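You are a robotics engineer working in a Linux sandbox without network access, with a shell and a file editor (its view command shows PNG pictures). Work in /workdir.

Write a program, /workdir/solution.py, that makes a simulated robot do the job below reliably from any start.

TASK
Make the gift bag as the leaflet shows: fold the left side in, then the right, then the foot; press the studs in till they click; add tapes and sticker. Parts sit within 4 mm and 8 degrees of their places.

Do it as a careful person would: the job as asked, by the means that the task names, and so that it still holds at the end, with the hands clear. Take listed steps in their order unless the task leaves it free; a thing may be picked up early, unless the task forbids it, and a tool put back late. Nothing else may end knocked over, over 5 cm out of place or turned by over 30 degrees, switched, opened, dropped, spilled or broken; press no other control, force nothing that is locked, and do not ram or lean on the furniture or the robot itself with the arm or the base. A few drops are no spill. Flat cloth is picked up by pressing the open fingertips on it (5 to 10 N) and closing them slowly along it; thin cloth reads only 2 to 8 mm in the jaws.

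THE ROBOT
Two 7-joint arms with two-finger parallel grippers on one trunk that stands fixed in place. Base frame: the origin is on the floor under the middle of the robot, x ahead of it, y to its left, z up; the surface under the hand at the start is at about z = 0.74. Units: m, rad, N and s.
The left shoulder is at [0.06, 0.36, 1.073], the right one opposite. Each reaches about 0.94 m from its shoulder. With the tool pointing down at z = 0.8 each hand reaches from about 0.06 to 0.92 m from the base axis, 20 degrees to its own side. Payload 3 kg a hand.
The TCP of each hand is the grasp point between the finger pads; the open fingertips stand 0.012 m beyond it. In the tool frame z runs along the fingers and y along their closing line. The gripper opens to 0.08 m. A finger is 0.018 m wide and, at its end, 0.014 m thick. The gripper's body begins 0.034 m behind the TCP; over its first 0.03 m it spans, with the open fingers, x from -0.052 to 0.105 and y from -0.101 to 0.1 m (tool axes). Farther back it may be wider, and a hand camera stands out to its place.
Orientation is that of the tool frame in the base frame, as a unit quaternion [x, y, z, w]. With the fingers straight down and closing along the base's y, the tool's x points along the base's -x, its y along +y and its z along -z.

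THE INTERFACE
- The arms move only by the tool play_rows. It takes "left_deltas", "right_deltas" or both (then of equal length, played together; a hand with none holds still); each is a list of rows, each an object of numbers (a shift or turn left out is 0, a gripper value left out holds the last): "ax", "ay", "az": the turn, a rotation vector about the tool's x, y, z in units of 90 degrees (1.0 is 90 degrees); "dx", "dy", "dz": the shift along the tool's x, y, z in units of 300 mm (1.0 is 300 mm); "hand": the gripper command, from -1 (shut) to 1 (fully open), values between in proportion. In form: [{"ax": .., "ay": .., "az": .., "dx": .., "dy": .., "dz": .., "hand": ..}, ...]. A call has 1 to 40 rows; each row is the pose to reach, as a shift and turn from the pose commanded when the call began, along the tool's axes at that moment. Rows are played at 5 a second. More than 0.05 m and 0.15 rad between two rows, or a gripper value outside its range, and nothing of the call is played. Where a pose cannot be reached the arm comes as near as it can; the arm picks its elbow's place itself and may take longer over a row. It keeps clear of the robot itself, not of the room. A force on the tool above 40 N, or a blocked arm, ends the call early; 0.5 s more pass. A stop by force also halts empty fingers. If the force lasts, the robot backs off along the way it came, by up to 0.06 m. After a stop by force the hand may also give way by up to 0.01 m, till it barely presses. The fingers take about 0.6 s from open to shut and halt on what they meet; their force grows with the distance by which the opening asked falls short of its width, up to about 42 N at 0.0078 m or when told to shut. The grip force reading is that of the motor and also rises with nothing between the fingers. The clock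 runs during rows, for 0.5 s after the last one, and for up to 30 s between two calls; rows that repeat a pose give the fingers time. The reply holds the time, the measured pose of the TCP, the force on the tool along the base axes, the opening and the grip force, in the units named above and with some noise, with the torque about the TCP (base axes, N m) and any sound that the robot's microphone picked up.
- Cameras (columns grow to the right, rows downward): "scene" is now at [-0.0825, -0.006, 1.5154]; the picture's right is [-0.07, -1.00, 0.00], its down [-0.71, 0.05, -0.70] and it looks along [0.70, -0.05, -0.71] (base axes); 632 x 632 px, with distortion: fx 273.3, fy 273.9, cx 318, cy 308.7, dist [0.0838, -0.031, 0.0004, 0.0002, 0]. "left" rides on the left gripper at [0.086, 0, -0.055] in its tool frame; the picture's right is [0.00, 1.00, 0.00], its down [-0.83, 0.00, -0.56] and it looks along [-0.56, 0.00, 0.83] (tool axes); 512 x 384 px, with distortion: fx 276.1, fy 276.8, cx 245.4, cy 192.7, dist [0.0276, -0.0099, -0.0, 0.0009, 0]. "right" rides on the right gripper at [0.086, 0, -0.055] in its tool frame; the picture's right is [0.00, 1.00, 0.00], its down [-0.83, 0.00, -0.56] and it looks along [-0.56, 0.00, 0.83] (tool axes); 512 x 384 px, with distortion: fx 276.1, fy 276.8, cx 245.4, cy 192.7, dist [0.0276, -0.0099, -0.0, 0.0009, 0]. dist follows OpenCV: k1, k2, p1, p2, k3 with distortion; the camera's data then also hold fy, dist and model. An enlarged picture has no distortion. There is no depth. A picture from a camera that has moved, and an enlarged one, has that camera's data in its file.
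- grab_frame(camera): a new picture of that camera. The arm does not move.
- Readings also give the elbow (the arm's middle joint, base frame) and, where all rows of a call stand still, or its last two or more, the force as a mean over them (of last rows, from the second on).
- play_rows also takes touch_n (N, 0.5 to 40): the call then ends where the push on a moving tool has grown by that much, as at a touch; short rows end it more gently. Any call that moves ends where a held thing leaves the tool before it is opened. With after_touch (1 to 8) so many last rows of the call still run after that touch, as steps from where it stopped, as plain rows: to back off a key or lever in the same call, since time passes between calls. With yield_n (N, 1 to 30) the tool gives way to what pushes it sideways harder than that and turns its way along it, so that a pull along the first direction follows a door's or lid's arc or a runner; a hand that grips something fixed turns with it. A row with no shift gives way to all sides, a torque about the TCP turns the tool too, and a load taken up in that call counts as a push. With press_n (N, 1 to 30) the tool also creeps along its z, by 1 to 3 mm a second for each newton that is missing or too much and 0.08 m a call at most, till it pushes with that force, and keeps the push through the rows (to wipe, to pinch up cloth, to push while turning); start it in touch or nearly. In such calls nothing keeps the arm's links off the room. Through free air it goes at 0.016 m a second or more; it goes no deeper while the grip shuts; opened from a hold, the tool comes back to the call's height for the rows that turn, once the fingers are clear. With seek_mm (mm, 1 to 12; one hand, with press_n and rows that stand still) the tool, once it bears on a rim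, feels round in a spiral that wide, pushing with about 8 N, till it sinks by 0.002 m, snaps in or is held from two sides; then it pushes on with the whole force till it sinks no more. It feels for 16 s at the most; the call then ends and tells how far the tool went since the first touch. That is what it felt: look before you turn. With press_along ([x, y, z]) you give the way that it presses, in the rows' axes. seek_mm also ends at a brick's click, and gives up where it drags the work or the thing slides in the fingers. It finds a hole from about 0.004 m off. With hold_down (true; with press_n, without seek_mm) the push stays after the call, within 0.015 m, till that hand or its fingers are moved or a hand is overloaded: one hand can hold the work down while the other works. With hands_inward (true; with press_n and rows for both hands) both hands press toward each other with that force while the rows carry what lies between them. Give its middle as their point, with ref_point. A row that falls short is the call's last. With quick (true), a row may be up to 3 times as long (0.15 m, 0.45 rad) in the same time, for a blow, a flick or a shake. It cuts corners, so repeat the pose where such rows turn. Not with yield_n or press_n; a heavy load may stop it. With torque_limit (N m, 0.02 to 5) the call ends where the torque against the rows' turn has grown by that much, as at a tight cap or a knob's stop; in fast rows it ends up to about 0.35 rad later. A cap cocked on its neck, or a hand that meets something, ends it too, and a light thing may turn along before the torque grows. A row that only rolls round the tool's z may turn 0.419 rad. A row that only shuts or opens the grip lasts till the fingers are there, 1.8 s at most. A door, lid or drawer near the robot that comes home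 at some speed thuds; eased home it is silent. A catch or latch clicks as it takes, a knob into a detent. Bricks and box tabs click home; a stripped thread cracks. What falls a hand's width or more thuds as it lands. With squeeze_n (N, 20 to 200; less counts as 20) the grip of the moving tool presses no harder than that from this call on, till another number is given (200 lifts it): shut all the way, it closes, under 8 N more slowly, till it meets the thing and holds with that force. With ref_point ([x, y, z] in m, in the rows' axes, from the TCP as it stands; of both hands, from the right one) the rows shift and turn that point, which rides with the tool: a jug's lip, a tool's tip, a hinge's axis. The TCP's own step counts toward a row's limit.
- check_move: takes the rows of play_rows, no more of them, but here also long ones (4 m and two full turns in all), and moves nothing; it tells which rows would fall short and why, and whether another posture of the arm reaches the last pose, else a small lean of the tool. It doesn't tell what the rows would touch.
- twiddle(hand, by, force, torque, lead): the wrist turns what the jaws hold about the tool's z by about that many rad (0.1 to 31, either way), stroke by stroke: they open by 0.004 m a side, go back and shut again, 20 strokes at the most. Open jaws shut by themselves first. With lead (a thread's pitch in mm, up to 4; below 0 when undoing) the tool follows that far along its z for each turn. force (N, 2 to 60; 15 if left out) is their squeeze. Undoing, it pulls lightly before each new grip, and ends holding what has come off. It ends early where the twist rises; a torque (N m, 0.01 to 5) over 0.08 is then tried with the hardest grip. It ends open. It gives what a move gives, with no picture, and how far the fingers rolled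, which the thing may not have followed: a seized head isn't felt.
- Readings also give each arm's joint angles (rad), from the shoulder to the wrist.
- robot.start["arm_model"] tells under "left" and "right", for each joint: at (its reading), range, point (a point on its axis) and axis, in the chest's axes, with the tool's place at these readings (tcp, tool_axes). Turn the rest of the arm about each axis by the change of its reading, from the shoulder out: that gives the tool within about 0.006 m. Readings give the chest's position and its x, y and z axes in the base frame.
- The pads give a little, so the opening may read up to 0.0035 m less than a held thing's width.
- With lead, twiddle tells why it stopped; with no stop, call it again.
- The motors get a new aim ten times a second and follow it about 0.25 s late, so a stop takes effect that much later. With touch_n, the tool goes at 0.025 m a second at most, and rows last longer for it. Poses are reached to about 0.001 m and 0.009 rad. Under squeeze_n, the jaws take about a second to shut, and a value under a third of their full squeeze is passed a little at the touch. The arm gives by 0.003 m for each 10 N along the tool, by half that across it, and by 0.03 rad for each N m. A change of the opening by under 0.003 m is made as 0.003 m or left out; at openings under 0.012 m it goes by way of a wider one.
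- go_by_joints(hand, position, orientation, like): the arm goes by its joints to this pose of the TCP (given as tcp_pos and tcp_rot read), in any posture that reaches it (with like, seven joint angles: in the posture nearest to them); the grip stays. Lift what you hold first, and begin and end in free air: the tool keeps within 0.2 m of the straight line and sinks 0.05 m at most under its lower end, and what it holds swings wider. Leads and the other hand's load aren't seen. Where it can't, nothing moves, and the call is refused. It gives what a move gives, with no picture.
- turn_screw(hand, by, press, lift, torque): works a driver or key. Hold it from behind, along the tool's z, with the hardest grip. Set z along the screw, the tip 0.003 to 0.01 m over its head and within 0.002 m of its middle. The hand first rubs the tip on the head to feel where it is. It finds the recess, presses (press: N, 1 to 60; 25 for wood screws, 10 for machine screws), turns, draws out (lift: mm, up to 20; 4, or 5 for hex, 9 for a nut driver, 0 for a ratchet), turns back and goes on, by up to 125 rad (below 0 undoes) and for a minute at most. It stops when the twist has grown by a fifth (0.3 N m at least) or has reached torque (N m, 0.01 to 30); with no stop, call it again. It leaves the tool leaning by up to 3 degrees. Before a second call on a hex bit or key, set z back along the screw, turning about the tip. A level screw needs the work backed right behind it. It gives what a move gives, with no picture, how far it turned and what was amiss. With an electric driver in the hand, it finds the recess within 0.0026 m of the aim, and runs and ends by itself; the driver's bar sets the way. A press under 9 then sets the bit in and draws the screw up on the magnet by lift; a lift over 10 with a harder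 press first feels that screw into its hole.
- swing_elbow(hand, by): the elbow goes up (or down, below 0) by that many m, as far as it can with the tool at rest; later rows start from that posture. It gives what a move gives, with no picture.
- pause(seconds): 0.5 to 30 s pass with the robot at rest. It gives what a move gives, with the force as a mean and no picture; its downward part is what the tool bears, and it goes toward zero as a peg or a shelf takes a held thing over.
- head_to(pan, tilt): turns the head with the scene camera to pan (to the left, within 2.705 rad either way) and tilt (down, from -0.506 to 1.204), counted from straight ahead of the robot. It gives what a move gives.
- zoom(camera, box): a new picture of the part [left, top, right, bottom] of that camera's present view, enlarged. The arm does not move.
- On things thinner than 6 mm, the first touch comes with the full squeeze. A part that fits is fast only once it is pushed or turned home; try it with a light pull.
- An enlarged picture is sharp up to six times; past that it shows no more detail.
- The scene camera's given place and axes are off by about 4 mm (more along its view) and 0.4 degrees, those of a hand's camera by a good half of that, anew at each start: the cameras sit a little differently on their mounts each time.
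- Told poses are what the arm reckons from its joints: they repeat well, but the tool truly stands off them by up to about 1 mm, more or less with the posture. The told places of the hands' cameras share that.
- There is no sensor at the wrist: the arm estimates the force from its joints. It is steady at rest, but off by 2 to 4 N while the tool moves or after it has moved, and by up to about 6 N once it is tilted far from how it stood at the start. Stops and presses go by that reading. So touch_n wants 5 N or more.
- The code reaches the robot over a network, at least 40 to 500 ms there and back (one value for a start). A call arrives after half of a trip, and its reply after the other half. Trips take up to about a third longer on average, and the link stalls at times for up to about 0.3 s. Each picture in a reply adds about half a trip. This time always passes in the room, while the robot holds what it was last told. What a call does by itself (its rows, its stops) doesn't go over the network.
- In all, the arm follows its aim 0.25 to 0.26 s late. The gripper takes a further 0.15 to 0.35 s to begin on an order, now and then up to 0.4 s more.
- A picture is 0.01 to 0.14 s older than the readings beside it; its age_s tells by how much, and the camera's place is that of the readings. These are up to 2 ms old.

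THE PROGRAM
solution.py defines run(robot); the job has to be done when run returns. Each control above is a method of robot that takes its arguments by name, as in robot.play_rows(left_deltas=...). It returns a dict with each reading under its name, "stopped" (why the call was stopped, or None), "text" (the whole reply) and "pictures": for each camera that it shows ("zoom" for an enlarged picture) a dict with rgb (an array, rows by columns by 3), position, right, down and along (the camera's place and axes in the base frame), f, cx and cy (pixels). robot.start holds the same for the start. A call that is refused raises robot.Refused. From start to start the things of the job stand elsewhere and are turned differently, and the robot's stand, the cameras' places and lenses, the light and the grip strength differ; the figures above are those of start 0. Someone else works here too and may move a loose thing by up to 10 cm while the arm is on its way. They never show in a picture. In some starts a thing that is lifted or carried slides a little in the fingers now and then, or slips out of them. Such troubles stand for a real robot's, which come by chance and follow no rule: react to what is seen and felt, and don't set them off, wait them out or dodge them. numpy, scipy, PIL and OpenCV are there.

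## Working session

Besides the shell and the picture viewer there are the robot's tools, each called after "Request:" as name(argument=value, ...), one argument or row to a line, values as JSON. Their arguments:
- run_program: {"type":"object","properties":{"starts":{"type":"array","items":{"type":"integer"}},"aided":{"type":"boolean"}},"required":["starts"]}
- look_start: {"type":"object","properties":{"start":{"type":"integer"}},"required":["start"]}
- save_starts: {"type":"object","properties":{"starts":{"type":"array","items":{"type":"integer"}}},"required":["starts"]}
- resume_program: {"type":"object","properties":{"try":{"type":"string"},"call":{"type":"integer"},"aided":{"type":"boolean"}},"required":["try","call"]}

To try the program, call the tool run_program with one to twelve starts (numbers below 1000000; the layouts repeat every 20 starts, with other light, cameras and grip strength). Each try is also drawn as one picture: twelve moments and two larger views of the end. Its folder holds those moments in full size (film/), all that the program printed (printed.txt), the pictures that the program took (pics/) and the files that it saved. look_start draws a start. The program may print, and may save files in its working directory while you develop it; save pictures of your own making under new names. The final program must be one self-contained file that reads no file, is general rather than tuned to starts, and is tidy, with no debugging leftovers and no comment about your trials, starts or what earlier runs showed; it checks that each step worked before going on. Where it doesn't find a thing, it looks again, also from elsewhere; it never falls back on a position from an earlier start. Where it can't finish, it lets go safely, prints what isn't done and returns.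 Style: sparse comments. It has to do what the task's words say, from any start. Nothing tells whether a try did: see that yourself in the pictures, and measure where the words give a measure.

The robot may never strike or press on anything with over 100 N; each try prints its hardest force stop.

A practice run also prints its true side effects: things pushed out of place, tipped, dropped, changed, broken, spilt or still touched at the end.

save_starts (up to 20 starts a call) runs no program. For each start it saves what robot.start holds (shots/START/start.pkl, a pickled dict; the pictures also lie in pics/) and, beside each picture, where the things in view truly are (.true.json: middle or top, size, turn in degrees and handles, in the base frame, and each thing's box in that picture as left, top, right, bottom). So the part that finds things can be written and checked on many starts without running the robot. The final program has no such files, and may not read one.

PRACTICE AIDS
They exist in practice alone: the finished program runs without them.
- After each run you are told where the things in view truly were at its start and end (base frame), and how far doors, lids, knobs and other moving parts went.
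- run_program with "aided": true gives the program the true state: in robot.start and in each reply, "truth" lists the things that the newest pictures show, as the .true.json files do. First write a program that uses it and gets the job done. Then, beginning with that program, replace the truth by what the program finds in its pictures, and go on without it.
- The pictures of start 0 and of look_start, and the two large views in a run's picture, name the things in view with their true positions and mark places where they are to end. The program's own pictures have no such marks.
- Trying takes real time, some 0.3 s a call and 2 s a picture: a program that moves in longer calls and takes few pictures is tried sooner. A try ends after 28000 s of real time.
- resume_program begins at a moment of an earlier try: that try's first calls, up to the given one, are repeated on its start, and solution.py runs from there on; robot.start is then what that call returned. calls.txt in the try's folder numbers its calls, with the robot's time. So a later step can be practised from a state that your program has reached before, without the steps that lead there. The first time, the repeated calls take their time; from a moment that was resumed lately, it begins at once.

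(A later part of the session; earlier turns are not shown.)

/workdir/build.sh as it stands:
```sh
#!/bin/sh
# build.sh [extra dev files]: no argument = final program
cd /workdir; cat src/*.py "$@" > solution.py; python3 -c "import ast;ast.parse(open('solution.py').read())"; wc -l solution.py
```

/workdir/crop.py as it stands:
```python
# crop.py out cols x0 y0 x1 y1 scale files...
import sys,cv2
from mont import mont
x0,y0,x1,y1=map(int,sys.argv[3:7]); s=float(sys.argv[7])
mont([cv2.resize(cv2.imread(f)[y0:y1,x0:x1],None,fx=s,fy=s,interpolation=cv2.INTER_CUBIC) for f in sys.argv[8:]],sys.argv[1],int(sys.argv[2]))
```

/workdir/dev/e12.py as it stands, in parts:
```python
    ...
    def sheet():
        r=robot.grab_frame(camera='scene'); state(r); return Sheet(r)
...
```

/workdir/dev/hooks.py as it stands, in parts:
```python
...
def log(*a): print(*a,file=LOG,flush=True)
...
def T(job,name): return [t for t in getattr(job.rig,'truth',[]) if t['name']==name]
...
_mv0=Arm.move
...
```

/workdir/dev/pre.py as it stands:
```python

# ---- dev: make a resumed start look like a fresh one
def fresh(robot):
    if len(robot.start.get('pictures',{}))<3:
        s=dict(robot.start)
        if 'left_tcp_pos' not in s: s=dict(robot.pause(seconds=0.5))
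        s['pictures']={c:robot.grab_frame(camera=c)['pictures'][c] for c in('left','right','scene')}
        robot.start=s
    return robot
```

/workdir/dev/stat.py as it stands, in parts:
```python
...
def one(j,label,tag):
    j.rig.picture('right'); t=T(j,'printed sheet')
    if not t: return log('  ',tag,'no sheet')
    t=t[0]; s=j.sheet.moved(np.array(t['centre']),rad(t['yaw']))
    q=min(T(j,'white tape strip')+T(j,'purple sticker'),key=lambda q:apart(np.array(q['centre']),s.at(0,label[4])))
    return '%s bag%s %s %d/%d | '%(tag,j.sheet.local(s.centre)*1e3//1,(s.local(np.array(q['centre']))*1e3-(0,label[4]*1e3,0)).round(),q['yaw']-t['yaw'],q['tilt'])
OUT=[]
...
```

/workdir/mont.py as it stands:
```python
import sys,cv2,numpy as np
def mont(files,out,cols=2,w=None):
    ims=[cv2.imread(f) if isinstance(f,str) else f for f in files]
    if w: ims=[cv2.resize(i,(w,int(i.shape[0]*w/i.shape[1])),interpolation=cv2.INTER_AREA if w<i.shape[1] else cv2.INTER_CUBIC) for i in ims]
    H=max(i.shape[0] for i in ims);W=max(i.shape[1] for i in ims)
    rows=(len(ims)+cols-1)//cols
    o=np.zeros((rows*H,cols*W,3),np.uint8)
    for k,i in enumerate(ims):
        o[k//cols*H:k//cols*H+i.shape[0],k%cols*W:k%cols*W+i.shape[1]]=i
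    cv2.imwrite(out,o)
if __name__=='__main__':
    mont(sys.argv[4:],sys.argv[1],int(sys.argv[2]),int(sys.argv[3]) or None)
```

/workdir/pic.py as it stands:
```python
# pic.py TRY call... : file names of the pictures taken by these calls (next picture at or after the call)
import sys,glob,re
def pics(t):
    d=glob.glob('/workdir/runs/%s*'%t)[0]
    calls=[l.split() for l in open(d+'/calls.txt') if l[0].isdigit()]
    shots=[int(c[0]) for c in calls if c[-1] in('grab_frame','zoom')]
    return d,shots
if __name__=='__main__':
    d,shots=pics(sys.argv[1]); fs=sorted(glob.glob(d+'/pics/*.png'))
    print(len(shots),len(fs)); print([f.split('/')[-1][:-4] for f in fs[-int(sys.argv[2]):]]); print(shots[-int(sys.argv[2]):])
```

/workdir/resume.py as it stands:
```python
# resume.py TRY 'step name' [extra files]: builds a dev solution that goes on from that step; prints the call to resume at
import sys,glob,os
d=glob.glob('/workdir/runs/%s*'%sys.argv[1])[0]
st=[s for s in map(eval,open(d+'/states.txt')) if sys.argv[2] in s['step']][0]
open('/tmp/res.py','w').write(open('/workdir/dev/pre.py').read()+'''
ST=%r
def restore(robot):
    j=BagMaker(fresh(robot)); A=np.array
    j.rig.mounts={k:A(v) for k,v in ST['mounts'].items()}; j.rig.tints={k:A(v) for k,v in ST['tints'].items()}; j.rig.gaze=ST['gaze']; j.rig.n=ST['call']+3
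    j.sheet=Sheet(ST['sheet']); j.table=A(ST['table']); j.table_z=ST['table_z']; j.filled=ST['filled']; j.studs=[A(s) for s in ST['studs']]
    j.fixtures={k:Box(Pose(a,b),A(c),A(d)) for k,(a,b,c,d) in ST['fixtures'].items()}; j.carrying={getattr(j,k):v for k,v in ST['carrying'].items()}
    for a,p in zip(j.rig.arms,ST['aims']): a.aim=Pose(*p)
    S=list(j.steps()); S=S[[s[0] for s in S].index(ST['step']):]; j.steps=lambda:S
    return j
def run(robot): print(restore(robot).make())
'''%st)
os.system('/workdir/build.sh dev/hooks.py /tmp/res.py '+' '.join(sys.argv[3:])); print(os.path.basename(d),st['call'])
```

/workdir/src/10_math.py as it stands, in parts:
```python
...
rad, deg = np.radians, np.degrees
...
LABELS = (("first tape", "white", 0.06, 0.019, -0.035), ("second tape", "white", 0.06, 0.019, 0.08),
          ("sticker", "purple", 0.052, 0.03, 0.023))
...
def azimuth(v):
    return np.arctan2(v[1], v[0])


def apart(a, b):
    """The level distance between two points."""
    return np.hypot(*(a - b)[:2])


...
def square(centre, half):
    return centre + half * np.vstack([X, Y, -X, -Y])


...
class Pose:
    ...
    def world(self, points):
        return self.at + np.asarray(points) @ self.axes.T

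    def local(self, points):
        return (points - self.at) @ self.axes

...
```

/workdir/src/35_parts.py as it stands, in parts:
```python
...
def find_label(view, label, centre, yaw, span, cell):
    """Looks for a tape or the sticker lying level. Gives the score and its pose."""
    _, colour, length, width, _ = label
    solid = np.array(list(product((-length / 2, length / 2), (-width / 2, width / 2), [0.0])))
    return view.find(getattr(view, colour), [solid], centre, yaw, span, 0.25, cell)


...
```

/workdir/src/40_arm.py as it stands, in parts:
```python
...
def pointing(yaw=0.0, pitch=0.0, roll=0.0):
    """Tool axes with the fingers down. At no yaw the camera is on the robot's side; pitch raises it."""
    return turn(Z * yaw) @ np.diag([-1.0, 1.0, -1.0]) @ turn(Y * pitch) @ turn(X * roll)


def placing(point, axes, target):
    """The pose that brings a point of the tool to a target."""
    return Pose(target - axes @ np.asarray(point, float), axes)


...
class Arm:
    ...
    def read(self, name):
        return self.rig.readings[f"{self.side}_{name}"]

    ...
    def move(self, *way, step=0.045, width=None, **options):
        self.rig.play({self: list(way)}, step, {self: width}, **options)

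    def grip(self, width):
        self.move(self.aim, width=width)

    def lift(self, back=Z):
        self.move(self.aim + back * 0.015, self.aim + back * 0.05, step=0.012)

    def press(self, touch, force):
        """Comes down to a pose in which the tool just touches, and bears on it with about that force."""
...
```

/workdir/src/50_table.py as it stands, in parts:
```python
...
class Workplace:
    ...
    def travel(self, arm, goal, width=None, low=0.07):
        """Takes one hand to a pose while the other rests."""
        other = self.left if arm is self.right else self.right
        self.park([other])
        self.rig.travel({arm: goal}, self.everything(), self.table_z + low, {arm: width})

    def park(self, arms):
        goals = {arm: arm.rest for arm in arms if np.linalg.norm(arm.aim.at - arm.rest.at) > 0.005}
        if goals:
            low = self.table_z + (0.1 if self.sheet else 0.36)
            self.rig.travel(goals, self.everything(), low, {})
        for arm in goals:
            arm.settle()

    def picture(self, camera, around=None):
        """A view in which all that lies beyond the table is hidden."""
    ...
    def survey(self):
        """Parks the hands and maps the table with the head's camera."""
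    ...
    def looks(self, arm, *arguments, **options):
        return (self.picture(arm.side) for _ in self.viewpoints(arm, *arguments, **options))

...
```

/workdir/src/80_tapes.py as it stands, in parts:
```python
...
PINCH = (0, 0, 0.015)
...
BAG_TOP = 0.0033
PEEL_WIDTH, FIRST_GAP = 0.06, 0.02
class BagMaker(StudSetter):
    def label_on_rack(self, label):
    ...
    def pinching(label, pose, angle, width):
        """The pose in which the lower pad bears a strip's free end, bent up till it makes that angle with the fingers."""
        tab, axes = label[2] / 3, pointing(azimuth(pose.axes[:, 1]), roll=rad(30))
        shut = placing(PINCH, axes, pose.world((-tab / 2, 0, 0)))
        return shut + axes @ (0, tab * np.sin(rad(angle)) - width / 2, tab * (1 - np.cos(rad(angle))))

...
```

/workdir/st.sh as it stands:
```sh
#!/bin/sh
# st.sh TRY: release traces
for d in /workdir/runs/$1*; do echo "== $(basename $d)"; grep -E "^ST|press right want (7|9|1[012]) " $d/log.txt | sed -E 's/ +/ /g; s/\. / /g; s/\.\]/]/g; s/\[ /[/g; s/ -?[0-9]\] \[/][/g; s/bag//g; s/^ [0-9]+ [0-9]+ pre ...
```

```bash
cd /workdir; sed -n '250,262p' runs/090_start62/calls.txt | tr '\n' ';'; python3 pic.py 090_start62 16; grep -A12 "taking the second" runs/090_start62/log.txt | cut -c1-200 | head -12
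```

```text
250 437.5 s play_rows;251 440.9 s go_by_joints;252 441.1 s zoom;253 445.4 s play_rows;254 445.6 s grab_frame;255 447.7 s play_rows;256 449.1 s play_rows;257 452.4 s play_rows;258 456.1 s play_rows;259 457.3 s play_rows;260 459.1 s play_rows;261 461.4 s play_rows;262 461.6 s zoom;78 81
['278_right', '280_right', '283_right', '285_right', '292_zoom', '294_right', '302_zoom', '303_zoom', '304_zoom', '306_zoom', '307_zoom', '308_zoom', '309_zoom', '310_zoom', '311_zoom', '312_zoom']
[240, 242, 244, 246, 252, 254, 262, 263, 264, 265, 266, 267, 268, 269, 270, 271]
 249   434 >attempt taking the second tape
 252   441  survey S(0.453 -0.073 -90) err [ 2.4 -0.5  0.5] 0.5 ang [180. 180. 168.] true ['', '', ''] studs [] fix 3
 252   441  free_shift [0. 0. 0.] cost 0.000 room 0.026
   ! 259 [] stopped in row 1 (right hand): the force on the tool passed its limit at 40 N (the readings are from after the stop); the commanded pose is now the measured one
 259   457 >recover 
 262   461  survey S(0.453 -0.073 -90) err [ 2.5 -0.7  0.5] 0.5 ang [180. 180. 168.] true ['', '', ''] studs [] fix 3
 263   461  survey S(0.453 -0.073 -90) err [ 2.4 -0.6  0.5] 0.5 ang [180. 180. 168.] true ['', '', ''] studs [] fix 3
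 263   461 >recover 
 264   461  survey S(0.453 -0.073 -90) err [ 2.5 -0.6  0.5] 0.5 ang [180. 180. 168.] true ['', '', ''] studs [] fix 3
 265   461  survey S(0.453 -0.073 -90) err [ 2.4 -0.6  0.5] 0.5 ang [180. 180. 168.] true ['', '', ''] studs [] fix 3
 265   461 >recover 
 266   461  survey S(0.453 -0.073 -90) err [ 2.4 -0.6  0.5] 0.5 ang [180. 180. 168.] true ['', '', ''] studs [] fix 3
```

```bash
cd /workdir
cat > dev/bench.py <<'E'
def snap(j,pose,name):
    v=j.rig.picture('right',square(pose.world((-0.012,0,0.006)),0.03))
    cv2.imwrite(name+'.png',cv2.resize(v.rgb[...,::-1].astype(np.uint8),(300,225),interpolation=cv2.INTER_AREA))
    q=min(T(j,'white tape strip')+T(j,'purple sticker'),key=lambda q:apart(np.array(q['centre']),pose.at))
    return '%s %d/%d F%s'%((pose.local(np.array(q['centre']))*1e3).round().astype(int),q['yaw']-deg(azimuth(pose.axes[:,0])),q['tilt'],np.round(j.right.read('contact_force')@pose.axes).astype(int))
def trial(j,label,tag):
    arm,pose=j.right,j.label_on_rack(label); yaw=azimuth(pose.axes[:,1]); o=[]
    view=next(j.looks(arm,pose.at,0.2,(yaw,),width=PEEL_WIDTH))
    score,pose=find_label(view,label,pose.at,yaw-np.pi/2,0.03,0.0004)
    under=j.pinching(label,pose,45,PEEL_WIDTH)+Z*-0.0124; outside=under+pose.axes[:,0]*-0.005
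    j.travel(arm,outside+outside.axes[:,2]*-0.035,PEEL_WIDTH,0.12)
    arm.move(outside,step=0.012); arm.move(under,step=0.0025); o.append(snap(j,pose,tag+'0'))
    arm.move(j.pinching(label,pose,45,PEEL_WIDTH),step=0.0025); o.append(snap(j,pose,tag+'1'))
    arm.move(*[j.pinching(label,pose,a,PEEL_WIDTH) for a in (36,28,20)],step=0.0025); o.append(snap(j,pose,tag+'2'))
    widths=np.linspace(PEEL_WIDTH,2*label[2]/3*np.sin(rad(20)),15)
    arm.move(*[j.pinching(label,pose,20,w) for w in widths],width=widths); o.append(snap(j,pose,tag+'3'))
    try: arm.move(j.pinching(label,pose,0,0.0),width=0.0)
    except Trouble as t: o.append('STOP')
    o.append(snap(j,pose,tag+'4'))
    arm.move(*[j.pinching(label,pose,20,w) for w in widths[::-1]],width=widths[::-1])
    arm.move(*[j.pinching(label,pose,a,PEEL_WIDTH) for a in (28,36,45)],under,outside,outside+pose.axes[:,0]*-0.01,step=0.0025)
    arm.move(arm.aim+outside.axes[:,2]*-0.035); o.append(snap(j,pose,tag+'5'))
    log('B',tag,j.fixtures['tape holder'].pose.local(pose.at)[0].round(4),' | '.join(o))
def run(robot):
    j=restore(robot); j.survey()
    for k in range(3):
        for n,label in enumerate(LABELS[1:]):
            try: trial(j,label,'t%d%d_'%(n,k))
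            except Trouble as t: log('B',t); j.right.lift()
    j.park(j.rig.arms)
E
python3 resume.py 090_start62 'taking the second' dev/bench.py
```

```text
1747 solution.py
090_start62 249
```

Request:
resume_program(
  try="090_start62",
  call=249,
  aided=true,
)

```text
start 62: the program ran to its end; ended at 604 s after 115 calls; force stops 0; side effects: none; picture: runs/092_start62/film.png
truly, at the start (base frame, m): printed sheet middle [0.427, -0.11, 0.74], turned -109.0 degrees; white tape strip middle [0.34, -0.448, 0.785], turned -74.0 degrees; white tape strip middle [0.398, -0.432, 0.785], turned -74.0 degrees; purple sticker middle [0.46, -0.412, 0.786], turned -74.0 degrees; gold press stud middle [0.49, 0.142, 0.747], turned -99.0 degrees; gold press stud middle [0.439, -0.093, 0.748], turned 32.0 degrees; gold press stud middle [0.521, -0.063, 0.748], turned -70.0 degrees; leaflet middle [0.685, -0.097, 0.873], turned -92.0 degrees; printed sheet right flap middle [0.388, -0.227, 0.756], turned to 19.5 degrees (shut 180.0, open 0.0); tape strip holder middle [0.408, -0.449, 0.762], turned -74.0 degrees; printed sheet left flap middle [0.468, 0.007, 0.756], turned to 19.5 degrees (shut 180.0, open 0.0); stud holder middle [0.418, 0.19, 0.748], turned -90.0 degrees; printed sheet foot flap middle [0.306, -0.068, 0.751], turned to 32.0 degrees (shut 180.0, open 0.0)
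truly, at the end (base frame, m): printed sheet middle [0.451, -0.072, 0.74], turned -91.0 degrees; white tape strip middle [0.416, -0.071, 0.744], turned -91.0 degrees; white tape strip middle [0.395, -0.443, 0.786], turned -77.0 degrees; purple sticker middle [0.462, -0.421, 0.787], turned -73.0 degrees; gold press stud middle [0.362, -0.071, 0.749], turned -62.0 degrees; gold press stud middle [0.363, -0.016, 0.749], turned 31.0 degrees; gold press stud middle [0.362, -0.126, 0.749], turned -115.0 degrees; tape strip holder middle [0.408, -0.448, 0.762], turned -74.0 degrees; box lid middle [0.58, 0.82, 0.897], turned -90.0 degrees
truly, parts that move: printed sheet right flap turns from 180 (shut) to 0 (open) degrees: 19.5 at the start, 18.6 to 180.3 on the way, 179.7 at the end; printed sheet left flap turns from 180 (shut) to 0 (open) degrees: 19.5 at the start, 19.5 to 180.3 on the way, 179.6 at the end; printed sheet foot flap turns from 180 (shut) to 0 (open) degrees: 32 at the start, 32 to 180.3 on the way, 179.6 at the end
```

```bash
cd /workdir && grep -E "^B |!" runs/092*/log.txt | sed -E 's/ +/ /g; s/\[ /[/g' | cut -c1-260; d=$(ls -d runs/092*); python3 mont.py /tmp/m.png 5 290 $d/t00_[0-4].png $d/t01_[0-4].png $d/t10_[0-4].png $d/t11_[0-4].png
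```

```text
B t00_ -0.0208 [-1 -1 0] 0/0 F[-3 1 3] | [0 -2 4] 0/0 F[-1 1 -2] | [2 -1 7] 0/0 F[-1 0 0] | [2 -1 7] 0/0 F[0 1 -2] | [4 -1 9] 0/2 F[-1 -1 -2] | [3 -3 0] -4/0 F[-1 1 -2]
B t10_ -0.026 [-1 -1 1] 0/0 F[0 0 1] | [-1 -1 3] 0/0 F[1 2 -3] | [2 0 6] 0/0 F[-2 0 -3] | [2 0 6] 0/0 F[0 -2 0] | [4 -1 8] 0/0 F[0 -1 -1] | [0 -1 3] 1/5 F[-1 0 0]
B t01_ -0.0185 [0 0 0] -1/0 F[-2 1 -1] | [0 0 4] -1/5 F[-1 1 -2] | [1 -1 8] -1/16 F[-1 1 -2] | [1 -1 8] -1/15 F[1 0 0] | [5 -1 9] 0/0 F[0 -1 0] | [0 0 0] 0/0 F[-1 1 -1]
B t11_ -0.0248 [-1 -3 3] 1/5 F[-1 1 -1] | [-1 -3 3] 1/5 F[0 1 -3] | [1 -2 7] 1/2 F[1 1 -1] | [2 -3 6] 1/11 F[1 1 -1] | [4 -3 8] 0/5 F[0 0 0] | [2 -1 3] 3/5 F[0 2 -2]
B t02_ -0.0185 [0 0 0] -1/0 F[-2 -1 0] | [1 -1 3] -1/0 F[0 2 -2] | [2 0 7] -1/0 F[0 1 -1] | [3 0 7] -1/0 F[-1 1 -1] | [5 0 9] 0/1 F[-1 1 -3] | [9 -5 1] -2/2 F[0 0 1]
B t12_ -0.0225 [-1 -2 3] 2/5 F[-2 0 -2] | [-1 -2 3] 2/6 F[-2 -1 -2] | [2 -3 7] 1/14 F[-1 2 0] | [2 -2 7] 2/11 F[-1 1 0] | [3 -4 8] 0/1 F[-1 1 -1] | [5 -4 2] 0/3 F[0 -1 -2]
```

View /tmp/m.png

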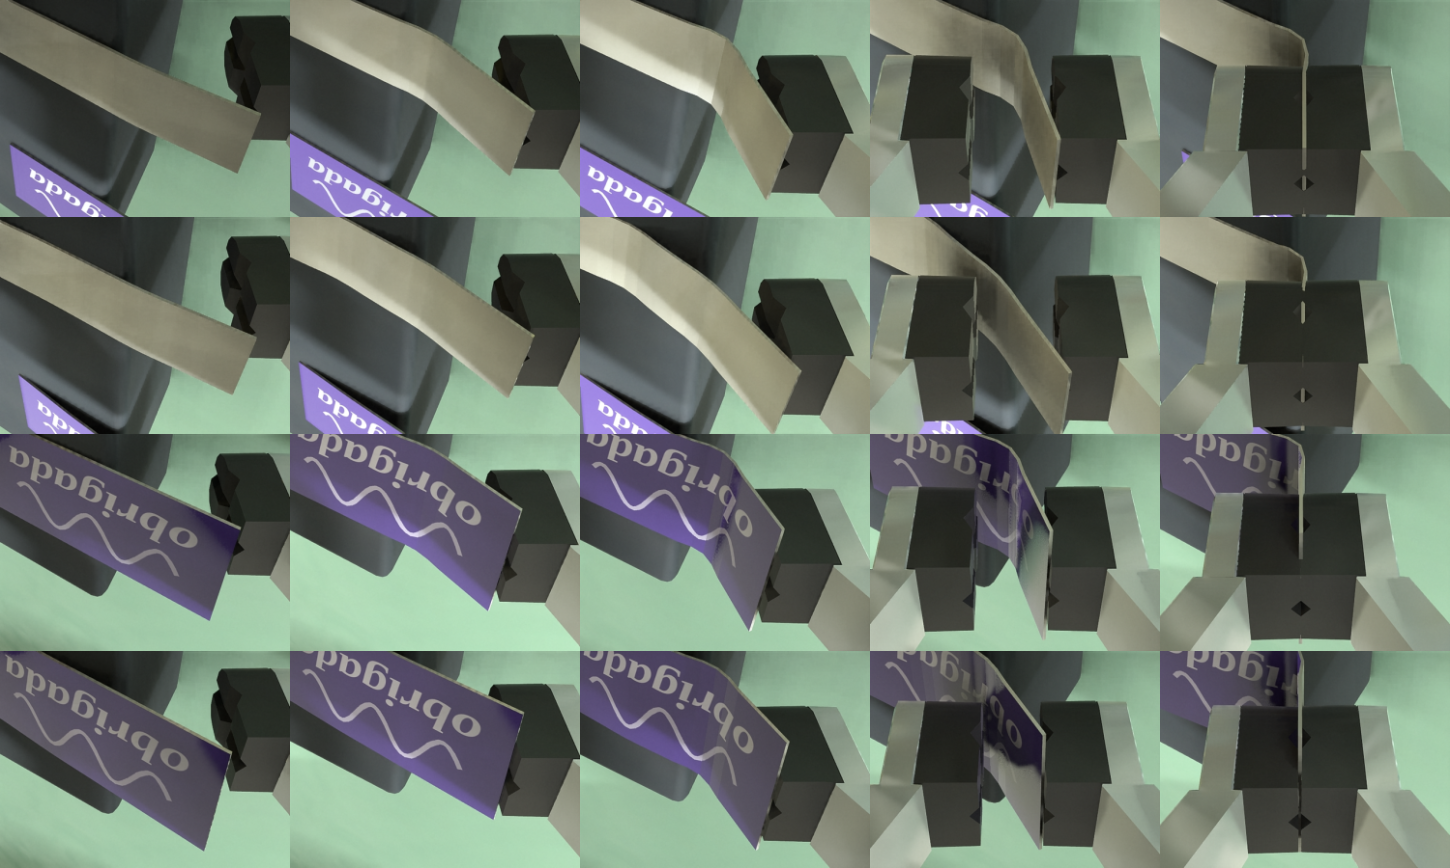

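```bash
cd /workdir
cat > dev/pf.py <<'E'
PF_ROLL,PF_FORCE=-12,6.0
def let_go(self,label):
    arm=self.right
    joint=arm.aim.world(PINCH); joint[2]=self.sheet.centre[2]+BAG_TOP
    OUT.append(one(self,label,'p5'))
    arm.press(placing(PINCH,pointing(self.sheet.yaw+np.pi/2,roll=rad(PF_ROLL)),joint),PF_FORCE)
    OUT.append(one(self,label,'pin'))
    arm.grip(0.0125)
    OUT.append(one(self,label,'gap %.0fN'%arm.load))
    _mv0(arm,arm.aim,arm.aim+arm.aim.axes[:,1]*0.016,step=0.002,width=np.linspace(0.0165,0.0445,8))
    OUT.append(one(self,label,'open %.0fN'%arm.load))
    _mv0(arm,arm.aim+Z*0.05,step=0.004)
    OUT.append(one(self,label,'up')); log('ST',*OUT); OUT.clear()
BagMaker.let_go=let_go
E
python3 resume.py 075_start53 'taking the first' dev/stat.py dev/pf.py
```

```text
1755 solution.py
075_start53 185
```

Request:
resume_program(
  try="075_start53",
  call=185,
  aided=true,
)

```text
start 53: the program ran to its end; ended at 491 s after 123 calls; force stops 0; side effects: none; picture: runs/093_start53/film.png
truly, at the start (base frame, m): printed sheet middle [0.429, -0.097, 0.74], turned -98.0 degrees; white tape strip middle [0.426, -0.386, 0.785], turned -126.0 degrees; white tape strip middle [0.475, -0.422, 0.785], turned -126.0 degrees; purple sticker middle [0.529, -0.458, 0.786], turned -126.0 degrees; gold press stud middle [0.445, 0.17, 0.747], turned -78.0 degrees; gold press stud middle [0.594, -0.089, 0.747], turned 46.0 degrees; gold press stud middle [0.588, -0.131, 0.747], turned 168.0 degrees; printed sheet left flap middle [0.448, 0.025, 0.756], turned to 19.5 degrees (shut 180.0, open 0.0); tape strip holder middle [0.467, -0.441, 0.762], turned -126.0 degrees; printed sheet right flap middle [0.414, -0.22, 0.756],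 turned to 19.5 degrees (shut 180.0, open 0.0); stud holder middle [0.452, 0.202, 0.748], turned -126.0 degrees; leaflet middle [0.73, -0.129, 0.873], turned -91.0 degrees; printed sheet foot flap middle [0.303, -0.08, 0.751], turned to 32.0 degrees (shut 180.0, open 0.0)
truly, at the end (base frame, m): printed sheet middle [0.456, -0.05, 0.74], turned -95.0 degrees; white tape strip middle [0.535, -0.064, 0.744], turned -95.0 degrees; white tape strip middle [0.421, -0.046, 0.744], turned -95.0 degrees; purple sticker middle [0.479, -0.053, 0.744], turned -95.0 degrees; gold press stud middle [0.362, -0.097, 0.749], turned -143.0 degrees; gold press stud middle [0.367, -0.042, 0.749], turned 42.0 degrees; gold press stud middle [0.372, 0.012, 0.749], turned 162.0 degrees; tape strip holder middle [0.468, -0.44, 0.762], turned -126.0 degrees; stud holder middle [0.453, 0.203, 0.748], turned -126.0 degrees; box lid middle [0.63, 0.82, 0.897], turned -90.0 degrees
truly, parts that move: printed sheet left flap turns from 180 (shut) to 0 (open) degrees: 19.5 at the start, 19.5 to 180.1 on the way, 179.6 at the end; printed sheet right flap turns from 180 (shut) to 0 (open) degrees: 19.5 at the start, 19.5 to 180.3 on the way, 179.7 at the end; printed sheet foot flap turns from 180 (shut) to 0 (open) degrees: 32 at the start, 32 to 179.6 on the way, 179.6 at the end
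['the second tape lies 6 mm and 4 degrees off']
```

```bash
cd /workdir && sed -i 's/want (7|9|1\[012\]) /want ([4-9]|1[012]) /' st.sh && ./st.sh 093 260; grep -E "!" runs/093*/log.txt | cut -c1-150
```

```text
== 093_start53
 load 6.5 depth 2.0 sunk 0.7	ST p5 [2 -1][8 -0 17] 0/9 | pin [2 0][8 -0 13] 1/0 | gap 3N [6 0][5 -1 13] 1/0 | open 8N [9 0][-2 -0 3] 0/0 | up [7 -1][-2 -0 4] 0/0 | 
 load 23.2 depth 1.2 sunk -9.5	ST p5 [-14 0][17 -0 14] 0/5 | pin [-16 0][14 -1 13] -1/32 | gap 0N [-20 -1][16 0 14] 0/1 | open 3N [-24 -1][6 -0 5] 0/0 | up [-25 -2][7 1 5] 0/0 | 
 load 6.4 depth 1.2 sunk -1.8	ST p5 [0 -2][9 -0 14] 1/7 | pin [0 -2][8 -0 12] 0/3 | gap 1N [0 -2][7 -0 13] 0/1 | open 2N [0 -2][1 0 7] 0/12 | up [0 -2][-0 0 4] 0/0 | 
```

```bash
cd /workdir && grep -A22 "taking the second" runs/093*/log.txt | sed -E 's/ +/ /g' | cut -c1-150 | grep -v -E "refit|free_shift"; python3 pic.py 093 50
```

```text
 226 354 >attempt taking the second tape
 229 359 survey S(0.455 -0.075 -97) err [ 2.1 -0.6 0.3] -0.4 ang [180. 180. 166.] true ['', '', ''] studs [] fix 3
 238 378 peel w 0.0000
 238 378 >attempt laying the second tape
 238 378 >lay 
 244 387 landing_miss 2 [-0. -2.1] bag[-1. -1. -2.] [22. -1. 23.] 1/39 | 
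 247 389 landing_miss 3 [ 6.2 -2.2] bag[-1. -1. -2.] [16. -0. 19.] 0/20 | 
 250 390 landing_miss 3 [ 0.1 -2.2] bag[-7. -1. -2.] [17. -1. 19.] 0/20 | 
 255 396 press right want 6 load 23.2 depth 1.2 sunk -9.5
ST p5 bag[-14. 0. -2.] [17. -0. 14.] 0/5 | pin bag[-16. 0. -2.] [14. -1. 13.] -1/32 | gap 0N bag[-20. -1. -2.] [16. 0. 14.] 0/1 | open 3N bag[-24. -1.
 262 405 >attempt smoothing the second tape
 264 408 label_error seen [ 5.6 79.4] 4.3 true [(array([ 7. , 80.9, 5. ]), 0.0)]
 267 420 >attempt taking the sticker
 270 426 survey S(0.457 -0.050 -95) err [ 2.5 -0.2 0.4] 0.3 ang [180. 180. 168.] true ['', '', ''] studs [] fix 3
 279 445 peel w 0.0000
 279 445 >attempt laying the sticker
 279 445 >lay 
102 50
['221_left', '222_right', '223_scene', '225_zoom', '227_right', '235_right', '237_right', '239_right', '241_zoom', '242_right', '244_zoom', '245_right', '248_right', '252_right', '254_right', '256_right', '258_right', '260_right', '267_zoom', '269_right', '277_right', '279_right', '281_right', '283_zoom', '284_right', '286_zoom', '287_right', '289_zoom', '290_right', '292_right', '296_right', '298_right', '300_right', '302_right', '304_right', '311_zoom', '313_right', '321_right', '324_right', '326_right', '328_zoom', '329_right', '331_zoom', '332_right', '334_right', '337_right', '339_right', '342_right', '344_right', '346_right']
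[186, 187, 188, 190, 192, 199, 201, 203, 205, 206, 208, 209, 211, 215, 217, 219, 221, 223, 229, 231, 238, 240, 242, 244, 245, 247, 248, 250, 251, 253, 256, 258, 260, 262, 264, 270, 272, 279, 282, 284, 286, 287, 289, 290, 292, 295, 297, 299, 301, 303]
```

```bash
cd /workdir && a=runs/093_start53/pics; python3 crop.py /tmp/m.png 4 150 170 390 350 1.3 $a/235_right.png $a/242_right.png $a/245_right.png $a/252_right.png $a/277_right.png $a/284_right.png $a/287_right.png $a/296_right.png $a/321_right.png $a/329_right.png $a/332_right.png $a/339_right.png
```

```text
(no output)
```

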